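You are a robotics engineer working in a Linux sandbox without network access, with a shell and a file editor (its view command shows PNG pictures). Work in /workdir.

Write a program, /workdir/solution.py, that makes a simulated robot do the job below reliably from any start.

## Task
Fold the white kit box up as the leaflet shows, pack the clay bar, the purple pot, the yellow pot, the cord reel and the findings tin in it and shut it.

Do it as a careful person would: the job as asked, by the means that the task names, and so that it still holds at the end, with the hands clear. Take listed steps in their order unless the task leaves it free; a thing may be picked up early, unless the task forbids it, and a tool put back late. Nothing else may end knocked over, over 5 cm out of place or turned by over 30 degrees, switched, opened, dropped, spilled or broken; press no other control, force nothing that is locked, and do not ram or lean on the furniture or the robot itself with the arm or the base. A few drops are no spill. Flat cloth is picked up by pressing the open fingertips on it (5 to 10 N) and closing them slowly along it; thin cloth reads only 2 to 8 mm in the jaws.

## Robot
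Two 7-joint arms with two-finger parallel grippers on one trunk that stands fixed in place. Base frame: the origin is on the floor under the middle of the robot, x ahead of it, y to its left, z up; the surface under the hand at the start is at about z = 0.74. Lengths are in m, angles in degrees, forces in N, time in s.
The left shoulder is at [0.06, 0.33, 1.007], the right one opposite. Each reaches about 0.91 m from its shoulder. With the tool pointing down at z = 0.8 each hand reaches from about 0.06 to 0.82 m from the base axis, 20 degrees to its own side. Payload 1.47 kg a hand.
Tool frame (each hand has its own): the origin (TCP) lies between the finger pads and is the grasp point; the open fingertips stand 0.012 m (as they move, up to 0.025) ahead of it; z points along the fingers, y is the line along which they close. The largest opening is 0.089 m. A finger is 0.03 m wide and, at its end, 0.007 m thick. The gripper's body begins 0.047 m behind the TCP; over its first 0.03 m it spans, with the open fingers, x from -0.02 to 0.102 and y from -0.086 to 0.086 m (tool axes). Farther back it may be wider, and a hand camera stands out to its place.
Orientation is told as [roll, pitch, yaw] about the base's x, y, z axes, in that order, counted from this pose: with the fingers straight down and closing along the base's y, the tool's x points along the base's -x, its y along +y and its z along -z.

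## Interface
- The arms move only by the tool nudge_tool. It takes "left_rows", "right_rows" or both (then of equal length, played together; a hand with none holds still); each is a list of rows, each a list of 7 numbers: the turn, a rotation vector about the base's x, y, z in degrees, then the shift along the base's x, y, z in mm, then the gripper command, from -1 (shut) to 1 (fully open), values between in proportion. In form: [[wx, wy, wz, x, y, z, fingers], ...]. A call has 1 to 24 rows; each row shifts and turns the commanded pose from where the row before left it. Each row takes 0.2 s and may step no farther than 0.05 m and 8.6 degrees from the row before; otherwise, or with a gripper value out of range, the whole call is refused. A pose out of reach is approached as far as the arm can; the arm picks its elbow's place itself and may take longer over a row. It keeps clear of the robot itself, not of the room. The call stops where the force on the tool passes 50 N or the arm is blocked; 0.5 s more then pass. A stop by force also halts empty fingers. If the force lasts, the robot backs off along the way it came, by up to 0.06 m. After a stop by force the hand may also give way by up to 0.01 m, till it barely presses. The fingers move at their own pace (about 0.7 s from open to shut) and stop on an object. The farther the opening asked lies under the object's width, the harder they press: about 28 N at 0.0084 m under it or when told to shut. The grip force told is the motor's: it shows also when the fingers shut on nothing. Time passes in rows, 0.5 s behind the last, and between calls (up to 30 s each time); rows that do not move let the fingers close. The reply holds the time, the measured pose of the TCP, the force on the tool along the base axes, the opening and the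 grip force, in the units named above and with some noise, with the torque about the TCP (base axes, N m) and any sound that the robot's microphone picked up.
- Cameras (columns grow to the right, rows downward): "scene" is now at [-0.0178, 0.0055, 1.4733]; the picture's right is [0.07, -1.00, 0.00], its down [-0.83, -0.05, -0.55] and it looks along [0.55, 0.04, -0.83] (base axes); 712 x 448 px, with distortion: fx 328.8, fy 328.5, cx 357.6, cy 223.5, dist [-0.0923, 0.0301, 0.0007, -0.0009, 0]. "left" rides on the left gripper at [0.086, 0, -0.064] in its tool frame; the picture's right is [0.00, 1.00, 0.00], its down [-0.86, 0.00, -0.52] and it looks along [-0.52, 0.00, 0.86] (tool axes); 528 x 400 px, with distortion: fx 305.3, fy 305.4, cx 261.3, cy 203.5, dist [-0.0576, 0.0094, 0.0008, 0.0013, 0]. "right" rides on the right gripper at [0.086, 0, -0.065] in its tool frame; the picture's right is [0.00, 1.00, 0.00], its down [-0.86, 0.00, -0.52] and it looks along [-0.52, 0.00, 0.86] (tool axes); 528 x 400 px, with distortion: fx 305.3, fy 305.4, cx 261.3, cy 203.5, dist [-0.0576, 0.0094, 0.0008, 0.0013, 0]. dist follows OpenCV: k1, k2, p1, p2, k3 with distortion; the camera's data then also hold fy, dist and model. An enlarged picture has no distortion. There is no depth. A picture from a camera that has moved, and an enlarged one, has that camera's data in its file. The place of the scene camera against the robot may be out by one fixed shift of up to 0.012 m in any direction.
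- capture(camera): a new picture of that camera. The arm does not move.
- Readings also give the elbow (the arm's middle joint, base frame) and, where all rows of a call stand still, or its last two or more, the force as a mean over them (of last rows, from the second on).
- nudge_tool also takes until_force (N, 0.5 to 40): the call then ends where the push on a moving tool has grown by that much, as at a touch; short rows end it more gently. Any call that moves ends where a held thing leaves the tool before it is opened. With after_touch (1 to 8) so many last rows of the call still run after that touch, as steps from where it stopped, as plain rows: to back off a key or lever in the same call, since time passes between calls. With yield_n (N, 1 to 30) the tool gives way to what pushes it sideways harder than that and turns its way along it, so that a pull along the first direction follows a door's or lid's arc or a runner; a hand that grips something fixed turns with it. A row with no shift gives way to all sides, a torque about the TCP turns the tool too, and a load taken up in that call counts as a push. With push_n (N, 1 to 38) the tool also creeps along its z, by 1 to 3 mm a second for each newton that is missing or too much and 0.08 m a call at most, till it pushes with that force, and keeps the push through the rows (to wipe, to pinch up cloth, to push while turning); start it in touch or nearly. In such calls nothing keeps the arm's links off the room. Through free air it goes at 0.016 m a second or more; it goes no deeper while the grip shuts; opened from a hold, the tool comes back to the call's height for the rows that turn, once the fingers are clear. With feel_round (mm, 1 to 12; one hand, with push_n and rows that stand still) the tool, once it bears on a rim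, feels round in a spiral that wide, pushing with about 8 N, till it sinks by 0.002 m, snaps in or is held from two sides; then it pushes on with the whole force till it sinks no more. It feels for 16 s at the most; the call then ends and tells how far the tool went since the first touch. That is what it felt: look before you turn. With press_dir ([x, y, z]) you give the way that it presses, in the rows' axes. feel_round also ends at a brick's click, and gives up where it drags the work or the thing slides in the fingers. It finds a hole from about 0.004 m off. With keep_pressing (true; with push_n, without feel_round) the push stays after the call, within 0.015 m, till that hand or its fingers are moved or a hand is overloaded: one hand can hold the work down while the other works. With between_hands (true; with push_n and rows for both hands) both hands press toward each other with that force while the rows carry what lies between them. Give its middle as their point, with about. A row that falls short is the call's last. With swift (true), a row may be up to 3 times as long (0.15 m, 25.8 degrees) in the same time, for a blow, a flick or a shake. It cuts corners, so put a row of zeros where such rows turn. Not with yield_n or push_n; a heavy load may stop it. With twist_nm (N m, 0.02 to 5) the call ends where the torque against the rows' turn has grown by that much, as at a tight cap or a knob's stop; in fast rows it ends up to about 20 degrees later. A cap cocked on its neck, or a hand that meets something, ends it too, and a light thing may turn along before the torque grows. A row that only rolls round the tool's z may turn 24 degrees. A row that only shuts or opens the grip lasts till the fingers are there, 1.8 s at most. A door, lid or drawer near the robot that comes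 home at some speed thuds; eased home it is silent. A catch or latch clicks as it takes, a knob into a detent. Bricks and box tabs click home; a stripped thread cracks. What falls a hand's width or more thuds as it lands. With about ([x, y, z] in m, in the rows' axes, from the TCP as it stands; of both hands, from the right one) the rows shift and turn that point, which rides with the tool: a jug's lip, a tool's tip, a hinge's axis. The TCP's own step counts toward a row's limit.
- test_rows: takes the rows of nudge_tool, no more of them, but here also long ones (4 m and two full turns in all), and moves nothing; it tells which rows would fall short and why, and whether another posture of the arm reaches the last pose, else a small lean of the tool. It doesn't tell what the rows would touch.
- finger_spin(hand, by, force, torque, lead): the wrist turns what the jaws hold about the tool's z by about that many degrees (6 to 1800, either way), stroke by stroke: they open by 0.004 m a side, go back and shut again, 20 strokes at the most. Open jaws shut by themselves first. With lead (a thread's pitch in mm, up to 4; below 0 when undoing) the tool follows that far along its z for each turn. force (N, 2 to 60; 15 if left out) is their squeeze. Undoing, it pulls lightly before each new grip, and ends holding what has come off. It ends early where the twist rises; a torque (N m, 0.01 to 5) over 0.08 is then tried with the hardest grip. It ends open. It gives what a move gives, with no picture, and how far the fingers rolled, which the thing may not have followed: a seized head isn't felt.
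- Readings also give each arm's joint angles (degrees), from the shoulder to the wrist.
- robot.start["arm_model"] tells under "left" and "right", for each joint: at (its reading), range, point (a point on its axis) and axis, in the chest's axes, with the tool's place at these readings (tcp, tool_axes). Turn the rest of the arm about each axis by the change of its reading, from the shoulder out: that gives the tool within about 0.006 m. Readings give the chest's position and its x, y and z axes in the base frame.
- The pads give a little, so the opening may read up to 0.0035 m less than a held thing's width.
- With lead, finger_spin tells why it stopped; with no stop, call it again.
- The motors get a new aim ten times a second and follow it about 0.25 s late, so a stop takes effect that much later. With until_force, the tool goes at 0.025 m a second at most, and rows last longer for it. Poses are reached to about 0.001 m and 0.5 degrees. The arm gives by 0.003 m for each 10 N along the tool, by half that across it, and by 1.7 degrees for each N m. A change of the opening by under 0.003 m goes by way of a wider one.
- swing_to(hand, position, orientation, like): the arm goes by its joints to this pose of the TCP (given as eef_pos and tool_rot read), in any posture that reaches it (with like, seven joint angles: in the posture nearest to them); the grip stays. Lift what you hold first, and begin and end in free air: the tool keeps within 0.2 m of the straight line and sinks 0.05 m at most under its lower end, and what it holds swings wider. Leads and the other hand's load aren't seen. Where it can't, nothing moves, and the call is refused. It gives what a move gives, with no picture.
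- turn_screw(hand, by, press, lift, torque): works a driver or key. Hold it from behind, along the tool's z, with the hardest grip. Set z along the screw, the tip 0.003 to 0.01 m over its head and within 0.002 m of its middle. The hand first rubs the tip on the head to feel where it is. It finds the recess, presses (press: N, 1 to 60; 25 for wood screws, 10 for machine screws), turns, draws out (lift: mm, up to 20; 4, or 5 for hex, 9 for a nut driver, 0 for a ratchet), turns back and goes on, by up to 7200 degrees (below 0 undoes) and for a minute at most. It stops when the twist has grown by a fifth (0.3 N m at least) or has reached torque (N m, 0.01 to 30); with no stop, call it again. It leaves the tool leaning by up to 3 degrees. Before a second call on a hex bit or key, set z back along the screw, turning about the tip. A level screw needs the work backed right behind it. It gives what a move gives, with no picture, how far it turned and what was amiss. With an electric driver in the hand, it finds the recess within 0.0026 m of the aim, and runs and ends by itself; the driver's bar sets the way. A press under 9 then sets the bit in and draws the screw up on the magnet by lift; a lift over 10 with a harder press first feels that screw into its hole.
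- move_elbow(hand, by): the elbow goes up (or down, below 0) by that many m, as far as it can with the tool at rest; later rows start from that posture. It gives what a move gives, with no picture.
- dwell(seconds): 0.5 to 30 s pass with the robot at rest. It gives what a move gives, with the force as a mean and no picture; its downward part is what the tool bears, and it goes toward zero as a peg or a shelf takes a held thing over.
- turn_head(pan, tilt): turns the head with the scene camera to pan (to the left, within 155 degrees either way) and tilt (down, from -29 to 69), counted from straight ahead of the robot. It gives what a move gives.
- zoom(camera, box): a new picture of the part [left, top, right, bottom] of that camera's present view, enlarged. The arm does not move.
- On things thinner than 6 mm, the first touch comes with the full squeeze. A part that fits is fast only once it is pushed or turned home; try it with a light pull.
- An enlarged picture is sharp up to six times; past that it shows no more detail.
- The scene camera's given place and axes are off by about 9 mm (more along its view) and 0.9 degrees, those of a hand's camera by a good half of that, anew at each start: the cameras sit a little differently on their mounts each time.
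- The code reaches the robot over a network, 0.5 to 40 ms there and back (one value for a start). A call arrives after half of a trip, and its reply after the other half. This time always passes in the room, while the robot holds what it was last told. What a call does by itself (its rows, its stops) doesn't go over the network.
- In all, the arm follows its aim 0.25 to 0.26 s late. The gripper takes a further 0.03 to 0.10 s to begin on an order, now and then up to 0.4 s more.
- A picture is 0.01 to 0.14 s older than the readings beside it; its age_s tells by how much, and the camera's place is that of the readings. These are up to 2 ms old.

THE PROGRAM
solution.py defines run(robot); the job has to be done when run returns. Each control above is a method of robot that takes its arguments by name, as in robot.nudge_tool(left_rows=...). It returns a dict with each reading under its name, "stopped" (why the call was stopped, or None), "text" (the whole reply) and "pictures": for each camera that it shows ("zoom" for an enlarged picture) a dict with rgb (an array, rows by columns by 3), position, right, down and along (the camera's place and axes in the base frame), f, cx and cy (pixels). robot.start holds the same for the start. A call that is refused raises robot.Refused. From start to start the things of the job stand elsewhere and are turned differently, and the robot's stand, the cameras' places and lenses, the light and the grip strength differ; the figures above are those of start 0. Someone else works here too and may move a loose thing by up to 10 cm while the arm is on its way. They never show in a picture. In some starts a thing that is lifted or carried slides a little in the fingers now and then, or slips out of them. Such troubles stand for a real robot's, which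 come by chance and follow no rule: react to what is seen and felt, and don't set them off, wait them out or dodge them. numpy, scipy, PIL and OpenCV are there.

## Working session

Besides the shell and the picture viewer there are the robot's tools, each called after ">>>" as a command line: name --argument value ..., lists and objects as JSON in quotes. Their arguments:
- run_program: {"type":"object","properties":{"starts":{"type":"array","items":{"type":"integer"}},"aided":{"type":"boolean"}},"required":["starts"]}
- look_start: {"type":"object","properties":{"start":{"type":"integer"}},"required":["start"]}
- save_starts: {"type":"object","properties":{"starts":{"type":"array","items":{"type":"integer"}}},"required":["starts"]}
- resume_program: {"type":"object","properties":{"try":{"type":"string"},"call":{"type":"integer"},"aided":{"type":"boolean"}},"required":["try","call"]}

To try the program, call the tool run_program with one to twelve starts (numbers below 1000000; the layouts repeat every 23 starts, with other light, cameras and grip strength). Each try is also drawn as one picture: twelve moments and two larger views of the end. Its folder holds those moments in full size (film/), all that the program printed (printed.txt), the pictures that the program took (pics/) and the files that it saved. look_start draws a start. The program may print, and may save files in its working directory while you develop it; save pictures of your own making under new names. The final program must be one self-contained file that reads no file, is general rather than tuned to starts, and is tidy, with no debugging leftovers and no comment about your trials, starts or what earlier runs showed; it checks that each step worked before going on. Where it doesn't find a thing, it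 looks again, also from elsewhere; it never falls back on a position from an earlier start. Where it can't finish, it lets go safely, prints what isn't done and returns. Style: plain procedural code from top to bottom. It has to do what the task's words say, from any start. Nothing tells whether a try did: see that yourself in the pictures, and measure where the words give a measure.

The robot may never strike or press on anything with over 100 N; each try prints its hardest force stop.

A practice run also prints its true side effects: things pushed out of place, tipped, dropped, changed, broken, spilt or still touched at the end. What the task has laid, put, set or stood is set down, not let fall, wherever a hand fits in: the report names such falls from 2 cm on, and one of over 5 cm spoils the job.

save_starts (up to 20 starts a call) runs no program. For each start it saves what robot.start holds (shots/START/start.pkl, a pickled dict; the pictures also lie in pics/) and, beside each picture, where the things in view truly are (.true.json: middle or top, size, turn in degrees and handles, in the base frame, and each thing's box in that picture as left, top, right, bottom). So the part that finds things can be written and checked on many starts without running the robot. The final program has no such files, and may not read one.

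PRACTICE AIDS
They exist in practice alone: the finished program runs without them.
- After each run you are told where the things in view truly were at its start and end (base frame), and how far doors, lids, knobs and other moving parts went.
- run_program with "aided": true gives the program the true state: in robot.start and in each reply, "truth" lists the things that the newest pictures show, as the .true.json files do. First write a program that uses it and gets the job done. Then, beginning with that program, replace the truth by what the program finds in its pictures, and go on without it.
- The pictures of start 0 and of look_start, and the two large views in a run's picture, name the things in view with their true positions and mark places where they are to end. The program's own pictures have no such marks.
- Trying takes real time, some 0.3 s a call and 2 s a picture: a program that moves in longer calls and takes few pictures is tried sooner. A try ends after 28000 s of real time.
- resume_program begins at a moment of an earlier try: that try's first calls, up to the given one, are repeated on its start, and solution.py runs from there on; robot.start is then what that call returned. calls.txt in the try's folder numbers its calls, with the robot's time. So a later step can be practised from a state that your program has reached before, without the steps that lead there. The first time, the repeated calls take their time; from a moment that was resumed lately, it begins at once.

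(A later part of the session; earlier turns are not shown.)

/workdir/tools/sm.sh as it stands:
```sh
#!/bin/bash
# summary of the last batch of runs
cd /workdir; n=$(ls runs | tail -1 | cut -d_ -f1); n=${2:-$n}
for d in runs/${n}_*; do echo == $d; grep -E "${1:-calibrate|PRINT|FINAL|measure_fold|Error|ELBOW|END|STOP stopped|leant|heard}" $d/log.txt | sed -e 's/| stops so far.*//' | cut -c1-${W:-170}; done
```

```bash
cd /workdir; cat src/p5.py src/p6.py src/p8.py src/p9.py
```

```text
# ---------------------------------------------------------------- folding the tray

def touch_down(hand, height):
    """Lower the hand until it touches what is expected at this height."""
    way = tip(hand)[2] - height + 5
    if not shift(hand, (0, 0, -way), int(way / 1.5), until_force=3):
        raise RuntimeError("the fingers found nothing under them")
    if tip(hand)[2] - lowest_corner(hand) > height + 5:
        raise RuntimeError("the fingers came down on something else")


def follow(holder, before):
    """The card has slid as far as the hand that holds it down has given way."""
    S["box"] = S["box"] + (*world_way(tip(holder) - before)[:2], 0)


def hold_down(hand, x, y, turn=(0, 0, 0), newtons=25):
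    """Pin the card to the table with one hand, and keep pressing."""
    travel(hand, (x, y, 16), turn)
    touch_down(hand, 3)
    touched = tip(hand)
    shift(hand, (0, 0, 0), 8, push_n=newtons, keep_pressing=True, press_dir=-UP)
    follow(hand, touched)


def pin(hand, x, y, turn=(0, 0, 0)):
    """Hold the card down and make sure that it lies where it is thought to."""
    hold_down(hand, x, y, turn)
    look()
    if np.linalg.norm(tip(hand)[:2] - (x, y)) > 12:
        raise RuntimeError("the box has moved")


def let_go(hand):
    shift(hand, (0, 0, 75), 4)
    stand_by(hand)


def work_on(name):
    S["panel"] = name
    S["steady"] -= set(family(name))


def check_fold(name, low, high, hand_view=None):
    head_view = look()
    measure_fold(hand_view or head_view, name, np.arange(0, 131, 1.5), family(name))
    if not low <= S["folds"][name] <= high:
        raise RuntimeError(f"the {name} stands at {S['folds'][name]:.0f} degrees")


def lift_edge(hand, edge, out, turn, radius, newtons, angles):
    """Press a fingertip against a flat panel's cut edge and carry it up along its arc. Tells whether it held."""
    out, held = np.array([*out, 0.0]), tip(OTHER[hand])
    travel(hand, (*edge, 9) + 10 * out, turn)
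    level = lowest_corner(hand) + 0.4
    if not shift(hand, (0, 0, level - 1.5 - tip(hand)[2]), 8, until_force=2):
        shift(hand, (0, 0, level + 0.2 - tip(hand)[2]))
    if tip(hand)[2] > level + 1.8:
        raise RuntimeError("the fingers came down on something else")
    shift(hand, (0, 0, -1.2))
    shift(hand, (0, 0, 0), 8, push_n=newtons, press_dir=-out)
    shift(hand, (0, 0, 1.2))
    for start, end in zip((0, *angles), angles):
        arc = [radius * (out * cosd(a) + UP * sind(a)) for a in np.linspace(start, end, int((end - start) / 7) + 1)]
        middle = (start + end) / 2
        play({hand: [[0, 0, 0, *way, -1] for way in np.diff(arc, axis=0)]},
             push_n=newtons, press_dir=-out * cosd(middle) - UP * sind(middle))
        bearing_on = np.linalg.norm(force(hand)) > 2.5
        if not bearing_on:
            break
    clear = tip(hand) + 15 * UP
    move(hand, clear, (*edge, clear[2]) + 18 * out)
    follow(OTHER[hand], held)
    return bearing_on


def start_crease(hand, edge, out, turn, radius, newtons=14, angles=(28, 55)):
    """Lift a flat panel so far that it stays off the table and a finger fits under it."""
    if not any(lift_edge(hand, edge, out, turn, radius, newtons, angles) for _ in range(3)):
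        raise RuntimeError("the fingertip slips off the card's edge")


def push_path(crease, out, radius, angles):
    """Where the fingertips are while they push a panel from outside through these angles."""
    out = np.array([*out, 0.0])
    path = []
    for a in angles:
        if a <= 90:
            aside, height = radius * cosd(a) + 14, max(3, radius * sind(a) - 20)
        else:
            aside = (radius - 13) * cosd(a) + 1.5 * sind(a) + np.interp(a, (130, 160), (12.5, 6))
            height = (radius - 13) * sind(a) - 1.5 * cosd(a) - np.interp(a, (130, 160), (8, 0))
        path.append((*crease, 1.5) + aside * out + height * UP)
    return path


def push_over(hand, crease, out, turn, radius, angle, seconds):
    """Get under a started panel, push it over to an angle and hold it there until the crease has set."""
    path = push_path(crease, out, radius, (0, 30, 45, 60, 75, 90, *np.linspace(100, angle, int((angle - 82) / 11))))
    start = path[0] + np.r_[out, 0] * 4 + 1.5 * UP
    if np.linalg.norm(tip(hand) - start) > 60:
        travel(hand, start + 30 * UP, turn)
    move(hand, start, *path[1:], step=12)
    pause(seconds)
    move(hand, *path[-2:5:-2], path[5], path[4] + np.r_[out, 0] * 20 + 50 * UP, step=20)


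def fold_side(hand):
    s, name = SIGN[hand], hand + " side"
    work_on(name)
    pin(OTHER[hand], -45, -55 * s)
    if S["folds"][name] < 20:
        start_crease(hand, (-45, 138.2 * s), (0, s), (0, 0, 0), 49.2)
    push_over(hand, (-45, 89 * s), (0, s), (0, 0, 0), 49.2, 127, 8)
    let_go(OTHER[hand])
    stand_by(hand)
    check_fold(name, 55, 100)


def fold_ears(hand):
    """Sweep both ears of one side inward, then stand that side up again."""
    s = SIGN[hand]
    work_on(hand + " side")
    pin(OTHER[hand], 0, -60 * s)
    for end, ear in ((-1, hand + " front ear"), (1, hand + " back ear")):
        if S["folds"][ear] < 75:
            path = [(end * x, s * y, z) for x, y, z in (
                (120, 132, 10), (120, 95, 10), (120, 78, 11), (114, 64, 15), (102, 53, 21), (85, 48, 24), (68, 46, 24),
                (50, 52, 24), (40, 62, 24), (36, 72, 24), (42, 58, 24), (45, 70, 80))]
            travel(hand, path[0], (0, 0, 15 * s))
            move(hand, *path[1:10], step=10)
            pause(0.5)
            move(hand, *path[10:], step=20)
    travel(hand, (0, 140 * s, 15), (0, 0, 0))
    move(hand, (0, 115 * s, 20), (0, 102 * s, 24), step=10)
    pause(4)
    move(hand, (0, 135 * s, 24), (0, 140 * s, 80))
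    let_go(OTHER[hand])
    stand_by(hand)
    view = look()
    measure_fold(view, hand + " side", range(40, 101, 3), [hand + " side"])
    for ear in (hand + " front ear", hand + " back ear"):
        measure_fold(view, ear, range(0, 131, 3), [ear])
    if min(S["folds"][hand + " front ear"], S["folds"][hand + " back ear"]) < 75:
        raise RuntimeError("an ear is not folded in")


def raise_front():
    """Start the creases of the rim and the inner wall, then push the front wall upright."""
    work_on("front")
    pin("left", 50, 15, (0, 15, 0))
    if not S["folds"]["rim"]:
        start_crease("right", (-179.5, 0), (-1, 0), (90, 0, 0), 52, 8, (28, 55, 62))
        S["folds"].update(rim=16, inner=7)
    else:
        travel("right", (-200, 0, 60), (0, 0, 0), height=110)
    move("right", (-205, 0, 50, 0, -15, 0), (-205, 0, 6), (-190, 0, 6))
    move("right", (-175, 0, 15), *[(-85.9 - 95 * cosd(a), 0, 95 * sind(a) - 23.8) for a in (32, 42, 52)],
         *[(-92.6 - 77 * cosd(a), 0, 77 * sind(a) - 2.5) for a in (58, 70, 82, 92)], step=10)
    pause(4)
    move("right", (-130, 0, 72), (-175, 0, 55, 90, 0, 0))
    S["folds"]["front"] = 41
    let_go("left")
    stand_by("right")
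    check_fold("front", 20, 70)


def roll_front():
    """While one hand holds the sides upright by their back ears, roll the front over the front ears."""
    path = [(-140, 62), (-118, 78), (-98, 89), (-80, 95), (-66, 95), (-54, 88), (-43, 74), (-33, 60), (-28, 47)]
    if S["folds"]["inner"] > 40:
        path = [(-140, 66), (-100, 66), (-80, 64), (-62, 62), (-46, 57), (-32, 48)]
    travel("right", (-185, -20, path[0][1]), (90, 0, -15), height=130)
    travel("left", (75, 0, 64), (0, 0, 0), grip=1, height=90)
    shift("left", (0, 0, -28), 10, until_force=6)
    shift("left", (-5, 0, 0), 8, push_n=14, keep_pressing=True, press_dir=-UP)
    if tip("left")[2] < 26:
        raise RuntimeError("the fingers missed the back ears")
    move("right", *[(x, -20, z) for x, z in (*path, (-32, 35), (-40, 26))], step=8)
    S["folds"].update(rim=45, inner=62)
    pause(2)
    if tip("left")[2] < 12 or tip("right")[2] > 40:
        raise RuntimeError("the front did not roll over the ears")
    shift("left", (0, 0, 50), 3)


def seat_front():
    """One hand pushes the inner wall's tabs along the floor to their slots, and the other presses them home."""
    hold_down("left", 98, 45, (0, 0, 18), 30)
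    x = tip("right")[0]
    move("right", (x + 9, -16, 21, 0, 3, -10), (x + 2, -16, 14), step=8)
    shift("right", (-14, 0, -1), 7)
    shift("right", (0, 0, 0), 14, push_n=15, press_dir=(-1, 0, 0))
    if abs(tip("right")[0] + 55) > 20:
        raise RuntimeError("the inner wall is not where it should be")
    shift("right", (0, 0, -8), 14, push_n=22, keep_pressing=True, press_dir=-UP)
    shift("left", (0, 20, 80), 4)
    S["box"] = S["box"] + (*world_way((tip("right")[0] + 53.5, 0, 0))[:2], 0)
    move("left", (40, 72, 85, 0, 0, 20), (-73, 68, 80), (-73, 68, 68))
    touch_down("left", 54)
    shift("left", (0, 0, 0), 12, push_n=32, keep_pressing=True, press_dir=-UP)
    shift("right", (18, 0, 16), 3)
    let_go("right")
    let_go("left")


def lock_front():
    if not S["clicks"]:
        roll_front()
        seat_front()
    if not S["clicks"]:
        raise RuntimeError("the front's tabs did not click home")
    S["folds"].update({"front": 90, "rim": 87, "inner": 93, "left side": 89, "right side": 89})
    S["steady"] |= {"left side", "right side", "rim", "left back ear", "right back ear"}
    S.update(panel=None, stage=None)
    look()


# ---------------------------------------------------------------- folding the lid

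def crease_flap():
    """Crease the flap short of a right angle, so that it will press on the front wall and keep the lid down."""
    hand = min(SIGN, key=lambda hand: stretch(hand, (325, 25 * SIGN[hand], 50), (0, 0, 10 * SIGN[hand])))
    s = SIGN[hand]
    work_on("flap")
    pin(OTHER[hand], 165, -45 * s, (-90 * s, 0, -8 * s))
    if S["folds"]["flap"] < 20:
        start_crease(hand, (308, 25 * s), (1, 0), (-90 * s, 0, 10 * s), 40)
    push_over(hand, (268, 25 * s), (1, 0), (-90 * s, 0, 10 * s), 40, 135, 5)
    let_go(OTHER[hand])
    view = capture(hand)
    stand_by(hand)
    check_fold("flap", 62, 110, view)


def crease_wing(hand):
    s, name = SIGN[hand], hand + " wing"
    work_on(name)
    pin(OTHER[hand], 205, -45 * s)
    if S["folds"][name] < 20:
        start_crease(hand, (210, 125.7 * s), (0, s), (0, 0, 0), 42)
    push_over(hand, (210, 84.5 * s), (0, s), (0, 0, 0), 42, 169, 4)
    let_go(OTHER[hand])
    stand_by(hand)
    check_fold(name, 88, 115)


def raise_lid():
    """Take the lid by its right wing and swing it up with the back wall."""
    pin("left", -35, 30, (0, 0, 10))
    work_on("back")
    hinge, start = np.array([76.6, 0, 1.5]), S["folds"]["back"]
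    swing = [(*(hinge + rotation([0, -a, 0]) @ (128.4, -83, 12.5)), 0, 15 - 0.6 * a, 0)
             for a in np.linspace(start, 76, 9)]
    travel("right", np.add(swing[0][:3], (5, 1, 56)), swing[0][3:], grip=-0.3, height=85 + 3 * start)
    move("right", swing[0])
    shift("right", (0, 0, 0), grip=-1)
    move("right", *swing[1:], step=10)
    pause(8)
    move("right", (115, -85, 123), step=10)
    shift("right", (0, 0, 0), grip=-0.3)
    shift("right", (-10, 0, 80), 3)
    let_go("left")
    stand_by("right")
    check_fold("back", 22, 90)


# ---------------------------------------------------------------- shutting the lid

def swing_lid():
    """With one hand against the front wall, swing the lid over with the other until its flap hangs over that wall."""
    travel("left", (-108, 0, 38), (180, -25, 15), height=110)
    move("left", (-90, 0, 38), step=5)
    S["box"] = S["box"] + (*world_way((tip("left")[0] + 92.7, 0, 0))[:2], 0)
    start = min(S["folds"]["back"], 45) - 5
    behind = [(89.6 + 191 * cosd(a), 0, 191 * sind(a) - 22) for a in np.linspace(start, 90, 7)]
    travel("right", np.add(behind[0], (18, 0, 0)), (90, 0, -10), height=210)
    over = []
    for a in range(100, 161, 10):
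        reach = np.interp(a, (130, 160), (120, 100))
        over.append((76.6 + reach * cosd(a) + 1.5 * sind(a) + np.interp(a, (100, 120), (11, 6)), 0,
                     50.7 + reach * sind(a) - 1.5 * cosd(a)))
    S["folds"].update(back=50, lid=45)
    move("right", *behind, step=12)
    if move("right", *over, step=10, until_force=15):
        raise RuntimeError("the lid is caught on a wall")
    shift("left", (-12, 0, 0))
    move("right", (5, 0, 83), (22, 0, 73.5, 90, 15, -10), step=8)


def tuck_flap():
    """Bend the flap in behind the front wall, lower the lid with it and press the lid down."""
    move("left", (-108, 0, 63, 180, -12, 15), (-88, 0, 63), step=8)
    shift("left", (13, 0, 0), 5)
    play({"left": [[0, 0, 0, -0.5, 0, -1.3, -1]] * 5, "right": [[0, 0, 0, -0.2, 0, -2, -1]] * 5})
    shift("left", (-28, 0, 10), 2)
    shift("right", (0, 0, 0), 12, push_n=12, press_dir=-UP)
    if tip("right")[2] > 62:
        raise RuntimeError("the flap does not go in")


def lid_gap():
    """How wide a dark band the head sees behind the rim: the flap of a lid that is ajar, or else the open tray."""
    view = look()
    strip = np.stack(np.meshgrid(np.arange(-76, -30), np.arange(-72, 73, 4), 53), -1)[:, :, 0]
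    shade = np.median(sample(view["rgb"][..., 2], project(view, to_world(strip))), 0)
    return np.sum(shade[11:] < 0.75 * shade[:11].max())


def shut_lid():
    """Swing the lid over unless it is nearly shut, and press it home until its creases have set."""
    if S["panel"] != "lid":
        count_packed()
        for name in set(THINGS) - set(S["packed"]):
            pack(name)
    work_on("lid")
    if S["folds"]["lid"] < 70:
        swing_lid()
        tuck_flap()
        S["folds"].update(back=88, lid=92)
        stand_by("left")
    else:
        travel("right", (30, 0, 75), (90, 0, -10), height=110)
        shift("right", (0, 0, 0), 12, push_n=14, press_dir=-UP)
    pause(25)
    shift("right", (0, 0, 15), 3)
    shift("right", (20, 0, 120), 6)
    stand_by("right")
    pause(3)
    gap = lid_gap()
    if gap > 24:
        S["folds"].update(back=50, lid=45)
    if gap > 2:
        raise RuntimeError("the lid does not stay down")


# ---------------------------------------------------------------- the job

def back_off():
    """Stand a carried thing on the table, let go of everything and lift both hands clear."""
    if S["held"] and holding(S["held"][1], S["held"][3]):
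        hand = S["held"][1]
        try:
            shift(hand, (0, 0, 15), 2)
            stand_aside(S["box"])
        except (RuntimeError, S["robot"].Refused):
            shift(hand, (0, 0, -tip(hand)[2]), 24, until_force=3)
    S["held"] = None
    for hand in sorted(SIGN, key=lambda hand: -np.hypot(*tip(hand)[:2])):
        if opening(hand) > 1 and S["now"][hand + "_grip_force"] > 5:
            shift(hand, (0, 0, 0), grip=min((opening(hand) + 12) / 44.5 - 1, 1))
        shift(hand, (0, 0, max(150 - tip(hand)[2], 0)), 8)
        if wandering(hand) > 32:
            right_the_elbow(hand)
    park_both()


def recover():
    """After a trouble: back off, see how things stand, and bring the box back if it has been moved."""
    back_off()
    if "chart" not in S:
        return
    view = look()
    if S["panel"] not in (None, "front", "flap", "lid"):
        measure_fold(view, S["panel"], np.arange(0, 131, 1.5), family(S["panel"]))
    if S["stage"] and S["placed"] is not None and np.linalg.norm((S["box"] - S["placed"]) * (1, 1, 3)) > 45:
        place_box(S["stage"])


def attempt(step, *arguments):
    """Do a step, several times if need be. Tells whether it was done."""
    for tries in range(5):
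        try:
            if tries:
                recover()
            step(*arguments)
            return True
        except (RuntimeError, S["robot"].Refused) as trouble:
            print(f"Trouble in {step.__name__}: {trouble}")
    return False


STEPS = [
    ("raise the arms", raise_arms),
    ("find the box", find_box),
    ("look over the table", survey),
    ("fold the left side up", fold_side, "left"),
    ("bring the card into reach", place_box, "tray"),
    ("fold the right side up", fold_side, "right"),
    ("fold the right ears in", fold_ears, "right"),
    ("fold the left ears in", fold_ears, "left"),
    ("fold the front up", raise_front),
    ("lock the front over the ears", lock_front),
    ("bring the lid into reach", place_box, "lid"),
    ("fold the flap", crease_flap),
    ("fold the right wing", crease_wing, "right"),
    ("fold the left wing", crease_wing, "left"),
    ("raise the back and the lid", raise_lid),
    *[("pack the " + name, pack, name) for name in THINGS],
    ("shut the lid", shut_lid),
]


def run(robot):
    S.update(robot=robot, now=robot.start, table=740.0, box=np.zeros(3), grip={"left": 1, "right": 1}, clicks=0,
             folds=dict.fromkeys(PANELS, 0.0), steady=set(PANELS), panel=None, stage=None, placed=None,
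             things={}, packed={}, held=None)
    for number, (_, step, *arguments) in enumerate(STEPS):
        if not attempt(step, *arguments):
            attempt(back_off)
            print("Not done: " + ", ".join(words for words, *_ in STEPS[number:]) + ".")
            return
    print("The box is folded, packed and shut.")
```

```bash
cd /workdir; cat src/p7.py src/dev.py
```

```text
# ---------------------------------------------------------------- carrying the things

BAR_SLOTS = [(51, 0)]
ROUND_SLOTS = [(13, 36), (13, -36), (-33, 36), (-33, -36)]


def footprint(name, yaw):
    """Points round a thing's middle, along its outline."""
    length, width, _ = THINGS[name][0]
    outline = ring(mirrored([(-length / 2, width / 2), (length / 2, width / 2)]), 8)
    if length == width:
        outline *= length / 2 / np.linalg.norm(outline, axis=1, keepdims=True)
    return np.c_[outline, np.zeros(len(outline))] @ about_z(yaw).T


def obstacles(skip):
    """Points on the box, in the space under its panels and on all things but one."""
    axes, origin = panel_frames(S["folds"])["lid"]
    lid = np.array([(x, y, 1.5) for x in range(145, 260, 20) for y in range(-60, 61, 20)]) @ axes.T + origin
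    card = np.r_[box_points(), lid]
    points = [card] + [card[card[:, 2] > drop] - drop * UP for drop in range(25, 200, 25)]
    for name in set(S["things"]) - {skip}:
        outline = base_of(name) + footprint(name, S["things"][name][2] - S["box"][2])
        points += [outline + THINGS[name][0][2] * part * UP for part in (0.5, 1)]
    return np.concatenate(points)


def clearance(pose, width, points):
    """The least gap between the hand, opened so wide, and these points or the clutter on the table."""
    half, sunk = width / 2, 24 - tip_ahead(width / 44.5 - 1)
    blocks = np.array([  # each from and to: (toward the camera, aside, up from the fingertips)
        [(-15.5, half, 0), (15.5, half + 7, 8)], [(-15.5, half, 8), (15.5, half + 13, 39)],
        [(-15.5, 0, 39), (15.5, half + 22, 58)], [(-20, 0, 58 - sunk), (20, 49 + 0.42 * width, 85)],
        [(-33, 0, 69 - sunk), (33, 50, 144)], [(33, 0, 72 - sunk), (105, 22, 108)],
        [(-58, 0, 102 - sunk), (0, 40, 144)], [(-55, 0, 144), (55, 55, 330)]])
    axes = tool_axes(pose[3:]) * (1, 1, -1)
    local = (points - pose[:3]) @ axes
    local[:, 1] = abs(local[:, 1])
    outside = np.maximum(blocks[:, 0] - local[:, None], local[:, None] - blocks[:, 1])
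    gaps = np.linalg.norm(outside.clip(0), axis=-1) + outside.max(-1).clip(max=0)
    skin = np.array([(x, s * high[1], z) for low, high in blocks for x in np.linspace(low[0], high[0], 3)
                     for z in np.linspace(low[2], high[2], 4) for s in (1, 0, -1)]) @ axes.T + pose[:3]
    return min(gaps.min(), headroom(to_world(skin)).min() - 5)


def cross_to(hand, goal, name=None):
    """Bring the hand to a pose, climbing only over what is in the way of it or of the named thing."""
    start, goal = np.r_[tip(hand), turn_of(hand)], np.array(goal, float)
    for pose in (start, goal):
        home = bearing(shoulder(hand) - pose[:3])
        pose[3] = (pose[3] - home) % 360 + home
    goal[3] += 360 * round((bearing(shoulder(hand) - start[:3]) - bearing(shoulder(hand) - goal[:3])) / 360)
    points, parts = obstacles(name), np.linspace(0, 1, 13)[:, None]
    width = max(opening(hand), 44.5 * (S["grip"][hand] + 1))
    radius = 30 + (THINGS[name][0][0] / 2 if name else 0)
    aside = np.r_[np.cross(UP, goal[:3] - start[:3]), 0, 0, 0] / (np.linalg.norm((goal - start)[:2]) + 20)
    routes = []
    for bow in (0, 50, -50, 100, -100):
        poses = start + (goal - start) * parts + aside * bow * np.sin(np.pi * parts ** 1.5)
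        if not S["held"]:  # upright for most of the way, which keeps the wrist away from the shoulder
            poses[:, 4:] = start[4:] * (1 - 3 * parts).clip(0) + goal[4:] * (3 * parts - 2).clip(0)
        for pose in poses:
            pose[3:] = within_reach(hand, pose[:3], pose[3:])
            under = points[np.linalg.norm(points[:, :2] - pose[:2], axis=1) < radius, 2]
            pose[2] = max([pose[2], 42, *(under + 22)])
            while clearance(pose, width, points) < 12 and pose[2] < 260:
                pose[2] += 12
        raised = np.maximum(poses[:, 2] - np.linspace(start[2], goal[2], 13), 0) > 1
        heights = np.pad(poses[:, 2] * raised, 1)
        poses[:, 2] = np.max([poses[:, 2], heights[2:], heights[:-2]], 0)
        off_table = np.max(30 - charted("ledge", to_world(poses[:, :3]))).clip(0) if S["held"] else 0
        routes.append((poses[:, 2].mean() + 0.1 * abs(bow) + 2 * off_table, bow, poses))
    move(hand, *min(routes)[2], goal, step=25 if S["held"] else 45)


def grip_pose(base, azimuth, pitch):
    """The fingertips' place and turn when they hold a thing that stands at base, leaning away from their camera."""
    turn = (azimuth, -pitch * cosd(azimuth), -pitch * sind(azimuth))
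    depth = (17 - 15.5 * sind(pitch)) / cosd(pitch)
    return np.r_[np.add(base, 22 * UP) + tool_axes(turn)[:, 2] * depth, turn]


def can_reach(hand, pose):
    """Not too far, the camera clear of the arm, and not so near the right shoulder that the elbow swings outward."""
    lean, wrist = np.linalg.norm(pose[4:]), pose[:3] - 271 * tool_axes(pose[3:])[:, 2]
    if hand == "right" and np.linalg.norm((wrist - shoulder(hand))[:2]) < min(245 + 8 * lean, 370):
        return False
    camera_clear = abs(wrapped(pose[3] - bearing(shoulder(hand) - pose[:3]))) > 50
    return camera_clear and stretch(hand, pose[:3], pose[3:]) <= (13 if lean > 47 else 0)


def base_of(name):
    place = S["things"][name]
    return to_box((*place[:2], S["table"] + 3 * in_tray(place)))


def plan_grip(name):
    """The best way to take a thing: its worth, the least gap, the hand, the azimuth, the pitch and the span held."""
    length, width, _ = THINGS[name][0]
    holds = [(azimuth, width) for azimuth in range(0, 360, 12)]
    if length != width:
        yaw = S["things"][name][2] - S["box"][2]
        holds = [(yaw, width), (yaw + 90, length), (yaw + 180, width), (yaw + 270, length)]
    points, ways = obstacles(name), []
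    for hand in SIGN:
        for azimuth, span in holds:
            for pitch in range(0, 55, 6):
                pose = grip_pose(base_of(name), azimuth, pitch)
                if can_reach(hand, pose):
                    gap = clearance(pose, span + 16, points)
                    arm = pose[:3] - shoulder(hand)
                    strain = 0.03 * abs(wrapped(azimuth - bearing(arm))) + 0.01 * np.linalg.norm(arm)
                    strain += 0.03 * max(-SIGN[hand] * pose[1], 0) + max(stretch(hand, pose[:3], pose[3:]), 0)
                    strain += 0.3 * max(370 - np.linalg.norm(arm[:2]), 0)
                    worth = 3 * min(gap, 5) + 0.5 * min(gap, 22) - 0.25 * pitch - 0.1 * span - strain
                    ways.append((worth, gap, hand, azimuth, pitch, span))
    return max(ways, default=(0, -np.inf, None, 0, 0, width))


def holding(hand, span):
    return span - 6 < opening(hand) < span + 4


def pick_up(name):
    """Take a thing and lift it off."""
    _, gap, hand, azimuth, pitch, span = plan_grip(name)
    if gap < -1:
        raise RuntimeError(f"there is no room for the fingers round the {name}")
    pose, wide = grip_pose(base_of(name), azimuth, pitch), (span + 16) / 44.5 - 1
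    make_way(hand)
    S["grip"][hand] = wide
    cross_to(hand, pose + (0, 0, 50, 0, 0, 0), name)
    pause(0.5)
    before = S["things"][name]
    if not see_thing(name, before, 14, capture(hand), 0.4) or np.linalg.norm((S["things"][name] - before)[:2]) > 9:
        raise RuntimeError(f"the {name} has moved")
    if name == "clay bar":
        azimuth += (S["things"][name][2] - before[2] + 90) % 180 - 90
    pose = grip_pose(base_of(name), azimuth, pitch)
    pose[:3] -= tool_axes(pose[3:])[:, 2] * (tip_ahead(span / 44.5 - 1) - tip_ahead(wide))
    move(hand, pose + (0, 0, 30, 0, 0, 0))
    if shift(hand, pose[:3] - tip(hand), 10, until_force=5) and tip(hand)[2] > pose[2] + 4:
        raise RuntimeError(f"the fingers came down on the {name}")
    shift(hand, (0, 0, 0), grip=(span - 14) / 44.5 - 1)
    if not holding(hand, span):
        raise RuntimeError(f"the {name} was missed")
    S["held"] = (name, hand, pitch, span, azimuth - (S["things"][name][2] - S["box"][2]))
    shift(hand, (0, 0, 20), 2)


def set_down(goal, nudge=0):
    """Lower the held thing until it stands, push it a little along x if asked to, and let go."""
    name, hand, _, span, _ = S["held"]
    cross_to(hand, goal + (-nudge, 0, 38, 0, 0, 0), name)
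    touched = shift(hand, (0, 0, -46), 20, until_force=3)
    if not holding(hand, span):
        raise RuntimeError(f"the {name} slipped out of the fingers")
    if not touched or tip(hand)[2] > goal[2] + 14:
        raise RuntimeError(f"the {name} did not come to stand")
    shift(hand, (nudge, 0, 0.5), 2)
    shift(hand, (0, 0, 0), grip=(span + 9) / 44.5 - 1)
    S["held"], S["things"][name] = None, np.r_[to_world(goal[:3])[:2], goal[3] + S["box"][2] - S["held"][4]]
    shift(hand, (0, 0, 75 - tip(hand)[2]), 5)
    park(hand)


def room_round(world_places, busy):
    """How far places on the table are from its edge, from its clutter and from the busy points."""
    gap = np.min(np.linalg.norm(world_places[:, None, :2] - busy[:, :2], axis=-1), 1)
    return np.min([gap, charted("room", world_places) - 10, charted("ledge", world_places)], 0)


def stand_aside(box):
    """Stand the held thing on the table: near, easy to take again and clear of the box's way to a pose."""
    name, hand, pitch, span, _ = S["held"]
    grid = level_grid(S["box"][:2] + (100, 0), 400, 20, 0).reshape(-1, 3)
    points, stage = obstacles(name), STAGES[S["stage"]]
    busy = np.r_[to_world(points)[::3, :2], swept(stage, box[None])[0], laid_at(stage["fingers"], box[None])[0]]
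    gap = room_round(grid, busy) - THINGS[name][0][0] / 2
    for pose in (S["box"], box):
        gap[inside(stage["outline"].tolist(), to_box(grid, pose))] = -100
    strain = np.array([min(stretch(h, place, (0, 0, 0)) for h in SIGN) for place in to_box(grid)]).clip(0)
    cost = 0.05 * np.linalg.norm(to_box(grid) - tip(hand), axis=1) + 0.5 * strain - gap.clip(max=35)
    for place in to_box(grid[np.argsort(cost)[:60]]):
        for swing in (0, 30, -30, 60, -60):
            pose = grip_pose(place, bearing(place - shoulder(hand)) + swing, pitch)
            if can_reach(hand, pose) and clearance(pose, span + 9, points) > 8:
                set_down(pose)
                see_from_head(name)
                return
    raise RuntimeError(f"there is no room to stand the {name}")


def plan_draw(name):
    """How shut fingertips best get onto a thing's top: the least gap, the hand, its pose and the way to draw."""
    top, points = base_of(name) + (THINGS[name][0][2] + 5) * UP, obstacles(name)
    poses = [(hand, np.r_[top, toward + side, lean * cosd(toward), lean * sind(toward)]) for hand in SIGN
             for toward in range(0, 360, 12) for side in (90, -90) for lean in (10, 22, 32, 42)]
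    poses = [(clearance(pose, 0, points), hand, pose) for hand, pose in poses if can_reach(hand, pose)]
    if not poses:
        raise RuntimeError(f"the {name} is out of reach")
    gap, hand, pose = max(poses, key=lambda way: min(way[0], 30) - 0.1 * np.linalg.norm(way[2][4:])
                          - 0.2 * max(stretch(way[1], top, way[2][3:]), -15))

    def worth(way):
        path = pose + np.outer((0.3, 0.6, 1), np.r_[way, 0, 0, 0])
        room = room_round(to_world(path[:, :3]), to_world(points))
        tight = min(*(room - 22), *(clearance(at, 0, points) for at in path), 5)
        upright, leaning = (stretch(hand, path[-1, :3], turn) for turn in ((0, 0, 0), pose[3:]))
        return 8 * tight + min(room[-1], 90) - 0.4 * max(upright, 0) - 4 * max(leaning + 10, 0)

    ways = [length * about_z(toward)[:, 0] for toward in range(0, 360, 12) for length in (40, 60)]
    return gap, hand, pose, max(ways, key=worth)


def draw_out(name):
    """Press on a thing that cannot be gripped where it lies and draw it out. Tells whether there was room to."""
    gap, hand, pose, way = plan_draw(name)
    if gap < -6:
        return False
    make_way(hand)
    S["grip"][hand] = -1
    cross_to(hand, pose + (0, 0, 20, 0, 0, 0), name)
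    touch_down(hand, THINGS[name][0][2])
    shift(hand, (0, 0, 0), 3, push_n=6, press_dir=-UP)
    shift(hand, way, 18, push_n=6, press_dir=-UP)
    S["things"][name] += (*world_way(way)[:2], 0)
    shift(hand, (0, 0, 45), 3)
    return True


def make_room(name):
    """Give the fingers room round a thing: stand a neighbour aside, draw the thing out or slide the box away."""
    place = S["things"][name]
    loose = set(S["things"]) - set(S["packed"]) - {name}
    neighbours = [other for other in loose if gap_to(other, place) < 110 and plan_grip(other)[1] > 2]
    if neighbours:
        pick_up(min(neighbours, key=lambda other: gap_to(other, place)))
        stand_aside(S["box"])
    elif not draw_out(name):
        place_box("lid")


# ---------------------------------------------------------------- packing

def count_packed():
    """Find the box again, and in it what has been packed. What now lies elsewhere no longer counts."""
    park_both()
    view = look()
    for name, place in list(S["packed"].items()):
        S["things"][name] = np.r_[to_world((*place[:2], 0))[:2], place[2] + S["box"][2]]
        if not see_thing(name, S["things"][name], 14, view, 0.5) and see_from_head(name):
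            del S["packed"][name]


def free_slot():
    """The hand's pose at the first slot that has room for the held thing and the fingers, and the nudge into it."""
    name, hand, pitch, span, twist = S["held"]
    slots, azimuths, nudge = ROUND_SLOTS, (0, 180), 6
    if name == "clay bar":
        slots, azimuths, nudge = BAR_SLOTS, (twist + 90, twist - 90), 0 if S["packed"] else 6
    for x, y in slots:
        outline = to_world(footprint(name, 90) + (x - nudge, y, 0))
        if all(gap_to(other, outline).min() > 2 for other in set(S["things"]) - {name}):
            poses = [grip_pose((x, y, 3), azimuth, pitch) for azimuth in azimuths]
            gaps = [clearance(pose - (nudge, 0, 0, 0, 0, 0), span + 9, obstacles(name)) if can_reach(hand, pose) else -9
                    for pose in poses]
            if max(gaps) > (1 if pitch else -3):
                return poses[np.argmax(gaps)], nudge
    return None


def pack(name):
    """Put a thing into the tray. Room is made round it first; if taken at a slant, it may be stood nearer first."""
    for _ in range(7):
        count_packed()
        if name in S["packed"]:
            return
        find_thing(name)
        cramped = plan_grip(name)[1] < 2
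        if cramped and not in_tray(S["things"][name]):
            make_room(name)
            continue
        if not cramped:
            pick_up(name)
            slot = free_slot()
            if slot is None:
                stand_aside(S["box"])
                continue
            set_down(*slot)
        S["packed"][name] = np.r_[base_of(name)[:2], S["things"][name][2] - S["box"][2]]
    raise RuntimeError(f"the {name} does not go into the tray")


# ================= development only =================
import pickle, re, traceback, time
np.set_printoptions(precision=1, suppress=True, linewidth=200)
LOG = open('log.txt', 'w'); D = {'n': 0, 'T': {}, 'views': [], 'N': {}, 'last': {}, 'depth': 0}
def log(*a):
    LOG.write(re.sub(r'\[ ', '[', re.sub(' +', ' ', ' '.join(map(str, a)))) + '\n'); LOG.flush()
TN = {'left side':'left side','right side':'right side','left front ear':'left front ear','right front ear':'right front ear','left back ear':'left back ear','right back ear':'right back ear','front wall':'front','wall top':'rim','inner wall':'inner','back wall':'back','lid':'lid','lid flap':'flap','left lid wing':'left wing','right lid wing':'right wing'}
SHORT = {'left side':'LS','right side':'RS','left front ear':'LF','right front ear':'RF','left back ear':'LB','right back ear':'RB','front':'FW','rim':'WT','inner':'IW','back':'BW','lid':'LID','flap':'FL','left wing':'LW','right wing':'RW'}
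def true_box():
    N = D['N']
    if 'white kit box' not in N: return None
    b = N['white kit box']; yaw = b['yaw'] + 90; c = np.array(b['centre'][:2]) * 1000
    return np.array([*c, wrapped(yaw)])
def true_folds():
    return {TN[k]: v['now'] for k, v in D['N'].items() if k in TN}
def changes():
    s = ''
    for k, v in true_folds().items():
        if abs(v - D['last'].get(k, 0)) > 1.9: s += f'{SHORT[k]}{v:.0f} '; D['last'][k] = v
    b = true_box()
    if b is not None:
        e = np.r_[to_box((*b[:2], 0))[:2], wrapped(b[2] - S['box'][2]), D['N']['white kit box']['tilt']]
        if np.abs(e - D['last'].get('box', 0)).max() > 1.2: s += f'off{e.round().astype(int)} '; D['last']['box'] = e
    return s
class Proxy:
    def __init__(s, r): s.r = r; s.start = r.start; s.Refused = r.Refused; s.take(r.start)
    def take(s, rep):
        if 'truth' in rep:
            D['N'] = {t['name'].replace('white kit box ', ''): t for t in rep['truth']}; D['T'].update(D['N'])
    def __getattr__(s, name):
        def f(**kw):
            rep = getattr(s.r, name)(**kw); D['n'] += 1; s.take(rep)
            if 'left_eef_pos' in rep:
                S['now'] = rep
                fr = [x.name for x in traceback.extract_stack()[:-1] if x.name not in ('play', 'f', 'w', '<module>', '<listcomp>')]
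                t = f"{D['n']} [{rep['time_s']:.0f}] {'/'.join(fr[-3:])}: "
                for h in SIGN:
                    if h + '_rows' in kw or kw.get('hand') == h or (name == 'dwell' and np.linalg.norm(force(h)) > 1.5):
                        t += f"{h[0].upper()}{tip(h)} f{force(h)} " + (f"w{opening(h):.0f} " if opening(h) > .5 else '')
                    elif np.linalg.norm(force(h)) > 4: t += f"({h[0]}{force(h).round().astype(int)}) "
                t += changes()
                ey = rep['right_elbow'][1] * 1000; D['ey'] = min(D.get('ey', 0), ey)
                if ey < -345 and ('right_rows' in kw or kw.get('hand') == 'right'): t += f"ELBOW{ey:.0f} J{rep['right_joint angles'][:3]} "
                elif 'JOINTS' in globals() and ('right_rows' in kw or kw.get('hand') == 'right'): t += f"e{ey:.0f} J{rep['right_joint angles'][:3]} "
                if rep['stopped']: t += 'STOP ' + ('touch' if 'as much as was asked' in rep['stopped'] else str(rep['stopped'])[:200])
                for l in rep['text'].split('\n'):
                    if l.strip() and not re.match(r'(time_s|left_|right_|chest|head pan|left joints|right joints|stopped in|stops so|hardest press)', l): t += ' | ' + l[:200]
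                log(t)
            return rep
        return f
_as_view = as_view
def as_view(picture, camera):
    v = _as_view(picture, camera)
    D['views'].append({'n': D['n'], 'view': {**v, 'rgb': v['rgb'].astype(np.uint8)}, 'truth': dict(D['N']), 'state': state()})
    return v
def state():
    import copy
    st = copy.deepcopy({k: ({**v, 'rgb': np.zeros(v['rgb'].shape[:2] + (0,))} if k == 'overview' else v) for k, v in S.items() if k not in ('robot', 'now', 'chart')})
    return {**st, 'chart': S['chart']} if 'chart' in S else st
def traced(name, show=None, mark=False):
    g = globals().get(name)
    if g is None: return
    def w(*a, **k):
        if mark: log('>>', name, *[x for x in a if isinstance(x, (str, int))], 'at call', D['n']); D.setdefault('marks', {})[D['n']] = state()
        r = g(*a, **k)
        if show: log('  ', name, show(r, *a))
        return r
    globals()[name] = w
def box_err():
    b = true_box()
    return f"box{S['box']} err{None if b is None else S['box'] - b}"
traced('calibrate', lambda r, *a: f"{np.abs(r - S['box']).max():.1f} {box_err()} table{S['table']:.1f} " + ' '.join(str(v) for v in S['mount'].values()))
traced('search_box', lambda r, *a: f"{r[0]:.2f} {r[1]}")
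def thing_err(n):
    if n not in S['things'] or n not in D['T']: return f'{n}: -'
    t = D['T'][n]; e = S['things'][n] - (*np.array(t['centre'][:2]) * 1000, t['yaw']); e[2] = (e[2] + 90) % 180 - 90 if n == 'clay bar' else 0
    return f'{n} err{e}'
_fit_box = fit_box
def fit_box(*a):
    r = _fit_box(*a)
    if 'chart' in S: log(f"  fit_box {r[1]:.2f} err{r[0] - true_box() if true_box() is not None else None}")
    return r
traced('measure_fold', lambda r, v, n, *a: f"{n} {S['folds'][n]:.0f} fit{r:.2f} true {true_folds().get(n)}")
traced('lid_gap', lambda r: r)
traced('spot', lambda r, v, n, *a: f"{n} {r[1]:.2f}")
traced('best_pose', lambda r, *a: f"{S['box']} -> {r} stuck {a[2]}")
traced('see_thing', lambda r, n, *a: thing_err(n) if r else n + ' unseen')
traced('plan_grip', lambda r, n: f"{n} gap{r[1]:.0f} {r[2:]}")
traced('plan_draw', lambda r, n: f"{n} gap{r[0]:.0f} {r[1:]}")
_attempt = attempt
def attempt(step, *a):
    log('>>', step.__name__, *a, 'at call', D['n']); D.setdefault('marks', {})[D['n']] = state()
    if 'STOP_AT' in globals() and step.__name__ == STOP_AT: raise KeyboardInterrupt
    return _attempt(step, *a)
_print = print
def print(*a):
    log('PRINT', *a); _print(*a)
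def once(step, *a):
    try: step(*a)
    except RuntimeError as e: log('TROUBLE', e)
def from_step(words):
    for w, step, *a in STEPS[[s[0] for s in STEPS].index(words):]:
        if not attempt(step, *a): log('GAVE UP', w); return
_run = run
def run(robot):
    p = Proxy(robot); t0 = time.time()
    try:
        if 'RESUME' in globals():
            S.update(pickle.loads(RESUME)); S['robot'] = p; S['now'] = robot.start; D['n'] = RESUME_N
            if 'left_eef_pos' not in robot.start: pause(0.5)
            dev_run()
        else: _run(p)
    except BaseException: log(traceback.format_exc()[-900:])
    log('END real', round(time.time() - t0), 'elbow', D.get('ey'))
    log('FINAL', ' '.join(f"{SHORT[k]}{v:.0f}" for k, v in ((TN[k], t['now']) for k, t in D['T'].items() if k in TN)))
    for v in D['views']:
        v['view']['rgb'] = cv2.imencode('.jpg', v['view']['rgb'][..., ::-1], [cv2.IMWRITE_JPEG_QUALITY, 98, cv2.IMWRITE_JPEG_SAMPLING_FACTOR, cv2.IMWRITE_JPEG_SAMPLING_FACTOR_444])[1]
        v['state'].pop('chart', None)
    pickle.dump({'views': D['views'], 'marks': D.get('marks', {}), 'end': state()}, open('data.pkl', 'wb'))
```

```bash
cd /workdir; W=200 tools/sm.sh 'ELBOW|PRINT|END|lid_gap|best_pose|plan_draw|unseen|leant|STOP stopped|FINAL' 084
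```

```text
== runs/084_start31
 see_thing clay bar unseen
 see_thing clay bar unseen
 see_thing purple pot unseen
 see_thing purple pot unseen
 best_pose [486.3 61. 0.8] -> [486.3 61. 0.8] stuck []
 see_thing clay bar unseen
 see_thing clay bar unseen
 see_thing clay bar unseen
 see_thing purple pot unseen
 see_thing purple pot unseen
 see_thing purple pot unseen
 best_pose [498.7 57.1 -0.6] -> [388.7 57.1 3.4] stuck []
 see_thing clay bar unseen
PRINT Trouble in pack: the clay bar has moved
 lid_gap 0
PRINT The box is folded, packed and shut.
END real 1861 elbow -354.1
FINAL LS90 LF90 FW89 WT87 IW92 LB89 BW88 RS90 RF90 RB89 LID95 LW94 RW91 FL85
== runs/084_start34
 best_pose [563.5 170.9 66.8] -> [503.5 110.9 10.8] stuck []
 best_pose [517.1 109. 10.2] -> [397.1 59. -1.8] stuck []
 see_thing yellow pot unseen
PRINT Trouble in pack: the yellow pot has moved
 lid_gap 0
PRINT The box is folded, packed and shut.
END real 1840 elbow -329.5
FINAL LS90 LB90 BW88 LF90 FW89 LW96 LID95 WT87 RS90 IW92 RF90 RB90 RW91 FL85
== runs/084_start44
2 [2] attempt/raise_arms/move: R[460.5 -179.2 368. ] f[0.7 0.2 -0.2] ELBOW-415 J[97.5, -23.0, -60.5] 
 see_thing purple pot unseen
 best_pose [563.2 -32.7 59.1] -> [513.2 57.3 27.1] stuck []
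 best_pose [524.9 53. 24.7] -> [434.9 23. -7.3] stuck []
 lid_gap 0
PRINT The box is folded, packed and shut.
END real 1899 elbow -430.70000000000005
FINAL LB90 IW92 WT87 FW89 LS90 LW94 LF90 RF90 BW88 RS90 RB90 RW92 LID95 FL85
== runs/084_start68
3 [12] attempt/raise_arms/move: R[428.6 -288.7 369. ] f[0.4 0.8 0.3] ELBOW-393 J[42.4, -22.3, -27.4] 
12 [31] park/cross_to/move: R[-33.5 -298.1 340.2] f[-0. -0.1 -0.2] ELBOW-384 J[-19.7, 17.1, -12.3] 
68 [144] stand_by/travel/move: R[-111.1 -204.4 166.6] f[-0.4 0.6 0. ] ELBOW-352 J[-7.8, -2.8, -16.1] 
 best_pose [538.9 -291.1 9.7] -> [478.9 -231.1 45.7] stuck []
106 [215] stand_by/travel/move: R[-210.5 -179.4 168.9] f[-0.4 -0.5 0.2] ELBOW-346 J[-9.1, -3.6, -14.8] 
112 [227] fold_ears/travel/move: (l[2 10 24]) R[-119.1 -133. 10. ] f[-0.4 -0.8 -0.1] off[-1 0 0 0] ELBOW-359 J[-7.8, 22.9, -7.0] 
128 [265] stand_by/travel/move: R[-211.7 -177.5 170.6] f[0.5 -0.1 -0.3] ELBOW-350 J[-6.6, -3.9, -17.4] 
149 [317] stand_by/travel/move: R[-212.4 -167.3 170.2] f[0.2 0.5 0.4] ELBOW-349 J[-7.8, -5.3, -15.9] 
156 [334] lift_edge/travel/move: (l[-1 7 24]) R[-190. 1. 8.3] f[0.7 1.3 -1.1] off[-1 0 0 0] ELBOW-348 J[15.1, -7.0, -25.8] 
161 [341] start_crease/<genexpr>/lift_edge: (l[1 5 24]) R[-180.9 0.7 23.8] f[-9.9 -1.6 1.6] IW8 WT8 FW6 ELBOW-348 J[15.2, -9.3, -24.3] 
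162 [342] start_crease/<genexpr>/lift_edge: (l[1 4 24]) R[-163.8 0.2 43.2] f[-5.8 0.8 2.7] IW19 WT33 FW2 off[1 -2 0 0] ELBOW-352 J[16.2, -11.6, -22.5] 
163 [343] start_crease/<genexpr>/lift_edge: (l[1 5 23]) R[-157.9 0.3 46.2] f[-5.7 -0.3 3.6] WT43 ELBOW-350 J[16.7, -11.4, -22.1] 
164 [344] <genexpr>/lift_edge/move: (l[2 6 26]) R[-193.8 -0.4 62.2] f[0.4 0.6 -0.9] IW4 WT16 ELBOW-360 J[12.1, -20.1, -23.9] 
165 [347] attempt/raise_front/move: (l[1 5 25]) R[-191.4 -1. 5.6] f[0.8 -0.2 0. ] off[-1 1 -1 0] ELBOW-357 J[21.1, -8.4, -34.1] 
166 [352] attempt/raise_front/move: (l[1 4 24]) R[-89.8 0.3 74.6] f[-2.1 -0.2 1.9] IW11 WT30 FW78 ELBOW-346 J[15.5, -12.3, -16.1] 
168 [360] attempt/raise_front/move: (l[1 3 26]) R[-175. -0.1 55.2] f[-0. -0.1 1.4] IW6 WT18 FW42 ELBOW-367 J[17.8, -15.7, -26.5] 
171 [365] stand_by/travel/move: R[-175.5 -0.6 109.6] f[0.3 0.1 -0.8] ELBOW-375 J[16.5, -25.2, -23.9] 
175 [378] roll_front/travel/move: R[-185.9 -20.4 60.7] f[0. 0.6 -0.1] off[-1 0 0 0] ELBOW-347 J[-1.2, -3.4, -13.8] 
181 [395] lock_front/roll_front/pause: L[69. -7.9 30.4] f[0.2 2.9 4.3] w87 R[-31.1 -25.4 43.8] f[-0.2 -2.9 3.3] IW63 WT52 RB92 LB119 LF109 off[2 0 -3 0] STOP stopped (right hand): the force on the too
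PRINT Trouble in lock_front: the front did not roll over the ears
191 [421] roll_front/travel/move: R[-183.4 -18.5 64.5] f[-0. 0.1 0.3] off[-1 1 0 0] ELBOW-346 J[7.2, -5.6, -21.0] 
196 [437] lock_front/roll_front/move: (l[0 3 5]) R[-32.3 -25.8 56.3] f[-0.6 1.8 3.7] IW53 RB93 WT43 LB112 RS90 off[1 4 0 0] STOP stopped in row 7 (right hand): the force on the tool passed its limit a
PRINT Trouble in lock_front: stopped in row 7 (right hand): the force on the tool passed its limit at 53 N (the readings are from after the stop); the commanded pose is now the measured one
205 [461] roll_front/travel/move: R[-183.6 -20.7 65.2] f[-0.8 0.2 0.4] off[-1 0 0 0] ELBOW-350 J[13.9, -5.1, -26.7] 
229 [518] stand_by/travel/move: (l[2 9 31]) R[-203.7 -176.3 169.9] f[0.7 -0.4 0.3] IW91 ELBOW-353 J[1.8, -4.1, -25.6] 
 best_pose [483.8 -235.3 38.4] -> [413.8 -235.3 22.4] stuck []
244 [540] place_box/slide_box/move: R[-126. 63. 24.1] f[1.1 -0. 1.8] w10 off[-56 44 -16 0] ELBOW-345 J[24.9, -11.9, -13.4] 
246 [542] place_box/slide_box/shift: R[-74.5 -1.3 85.8] f[-0.8 0.1 -0.3] w40 ELBOW-375 J[26.4, -24.4, -14.7] 
247 [543] stand_by/travel/move: R[-73.9 -0.8 109.1] f[-0.2 0.4 0.6] w40 ELBOW-385 J[26.4, -28.0, -14.0] 
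248 [544] stand_by/travel/right_the_elbow: R[-74. -0.8 108.8] f[1. 0.5 -0.5] w40 ELBOW-357 J[15.9, -27.1, -3.1] 
249 [548] stand_by/travel/move: R[-122.8 -320.2 170.4] f[0.7 0.7 -0.5] ELBOW-352 J[-19.4, -4.1, -14.7] 
269 [594] stand_by/travel/move: R[-124.2 -322.1 168.2] f[-0.4 -0.2 -0.4] ELBOW-355 J[-23.0, -2.9, -12.0] 
288 [635] stand_by/travel/move: R[-108.8 -328. 169.9] f[0.4 -0.5 0.3] ELBOW-352 J[-21.7, -4.0, -12.8] 
307 [675] stand_by/travel/move: R[-111. -316.6 170.5] f[1.1 0.4 0. ] ELBOW-349 J[-20.4, -4.6, -13.2] 
324 [718] stand_by/travel/move: R[-108.5 -317.1 169.3] f[-0.7 0.7 -0.1] ELBOW-348 J[-27.6, -4.1, -6.4] 
331 [735] pick_up/cross_to/move: R[-24.4 -272.9 59.2] f[1.1 0. 1.2] w44 ELBOW-359 J[-18.5, 8.0, -1.2] 
334 [740] pack/pick_up/move: R[-25.4 -271.9 39. ] f[0.4 1. 0.3] w44 ELBOW-364 J[-18.0, 10.8, -1.9] 
335 [743] pack/pick_up/shift: R[-26.2 -269.7 8.9] f[0.3 0.2 0. ] w44 ELBOW-369 J[-17.0, 15.3, -3.4] 
336 [744] pack/pick_up/shift: R[-26. -270. 7.7] f[0.2 0.2 0.1] w28 ELBOW-369 J[-17.0, 15.3, -3.4] 
337 [745] pack/pick_up/shift: R[-26.8 -270.3 27.8] f[-0. 0.2 -0.2] w28 ELBOW-364 J[-17.5, 12.0, -2.6] 
348 [778] pick_up/cross_to/move: R[47.7 -303. 53.7] f[-0.1 0.6 -0.2] w55 ELBOW-388 J[-20.5, 24.4, 1.2] 
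351 [780] pack/pick_up/move: R[51. -303.4 37.4] f[-0.5 -0.1 0.6] w55 ELBOW-388 J[-20.1, 26.4, 1.1] 
352 [782] pack/pick_up/shift: R[48.6 -304.9 8.2] f[-0.2 -0.9 0.1] w55 ELBOW-395 J[-20.4, 29.6, 1.1] 
353 [783] pack/pick_up/shift: R[48.6 -304.9 6. ] f[0.5 0.1 -0.6] w39 ELBOW-395 J[-20.4, 29.6, 1.1] 
354 [784] pack/pick_up/shift: R[48.9 -305. 26.1] f[0.1 0.2 0. ] w39 ELBOW-392 J[-20.5, 27.3, 1.2] 
365 [816] pick_up/cross_to/move: R[210.6 -351.6 55. ] f[0.2 0.5 -0.5] w55 ELBOW-395 J[-13.2, 57.6, -1.7] 
368 [818] pack/pick_up/move: R[211.3 -349.4 36.5] f[0.1 0.3 0.5] w55 ELBOW-393 J[-12.7, 59.0, -1.9] 
369 [820] pack/pick_up/shift: R[210.3 -350. 9.6] f[0.2 -0.8 1.2] w55 ELBOW-394 J[-12.8, 60.9, -1.8] 
370 [821] pack/pick_up/shift: R[210.3 -350. 7.2] f[0.2 -0.2 0.2] w39 ELBOW-394 J[-12.8, 60.9, -1.8] 
371 [822] pack/pick_up/shift: R[210.2 -349.9 26.4] f[0.2 0.3 -0.1] w39 ELBOW-393 J[-12.8, 59.3, -1.9] 
382 [854] pick_up/cross_to/move: R[-107.2 -256.6 55.9] f[0.2 -0.2 1. ] w56 ELBOW-356 J[-14.6, 1.2, -13.8] 
385 [856] pack/pick_up/move: R[-102.4 -256.5 37. ] f[-0.2 0.4 0.1] w56 ELBOW-358 J[-14.4, 4.8, -13.3] 
386 [858] pack/pick_up/shift: R[-105.7 -256. 5.3] f[-0.4 -0.1 -0.7] w56 ELBOW-368 J[-15.1, 9.8, -12.5] 
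387 [859] pack/pick_up/shift: R[-105.7 -256.1 3.1] f[0.6 -0.6 -0.3] w40 ELBOW-368 J[-15.0, 9.8, -12.5] 
388 [860] pack/pick_up/shift: R[-105.6 -255.7 24.1] f[-0.2 0.5 -0.2] w40 ELBOW-361 J[-14.7, 6.1, -13.2] 
402 [897] park/cross_to/move: R[15.8 -326.9 340.4] f[0.2 0.2 0.5] w48 ELBOW-374 J[-25.2, 11.1, 2.0] 
403 [898] make_way/park/right_the_elbow: R[16.5 -326.9 340.6] f[0. 0.1 0. ] w48 ELBOW-368 J[-16.6, 11.3, -8.0] 
PRINT Trouble in shut_lid: a place was out of reach
442 [995] recover/back_off/shift: R[9.7 -9. 118.1] f[-0.3 0.5 -0.1] STOP stopped in row 8 (left hand): the force on the tool passed its limit at 51 N (the readings are from after the stop) (hand on th
PRINT Trouble in shut_lid: stopped in row 8 (left hand): the force on the tool passed its limit at 51 N (the readings are from after the stop) (hand on the other arm); the commanded pose is now the me
455 [1052] stand_by/travel/move: R[-104. -318.2 169.6] f[0.8 0.8 -1.2] ELBOW-356 J[-12.3, -3.1, -21.0] 
 lid_gap 0
PRINT The box is folded, packed and shut.
END real 1967 elbow -395.4
FINAL LS90 LF90 LB90 IW93 WT86 RF90 FW89 LW94 BW88 RS90 RB90 RW91 LID95 FL85
== runs/084_start73
 best_pose [561. 126.4 44.9] -> [501. 106.4 20.9] stuck []
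 best_pose [512.7 105.9 19.6] -> [392.7 55.9 7.6] stuck []
 lid_gap 0
PRINT The box is folded, packed and shut.
END real 1794 elbow -337.6
FINAL IW92 RF90 WT87 LS90 LF90 FW89 LB89 RS90 BW88 RB89 LW94 LID95 RW92 FL85
```

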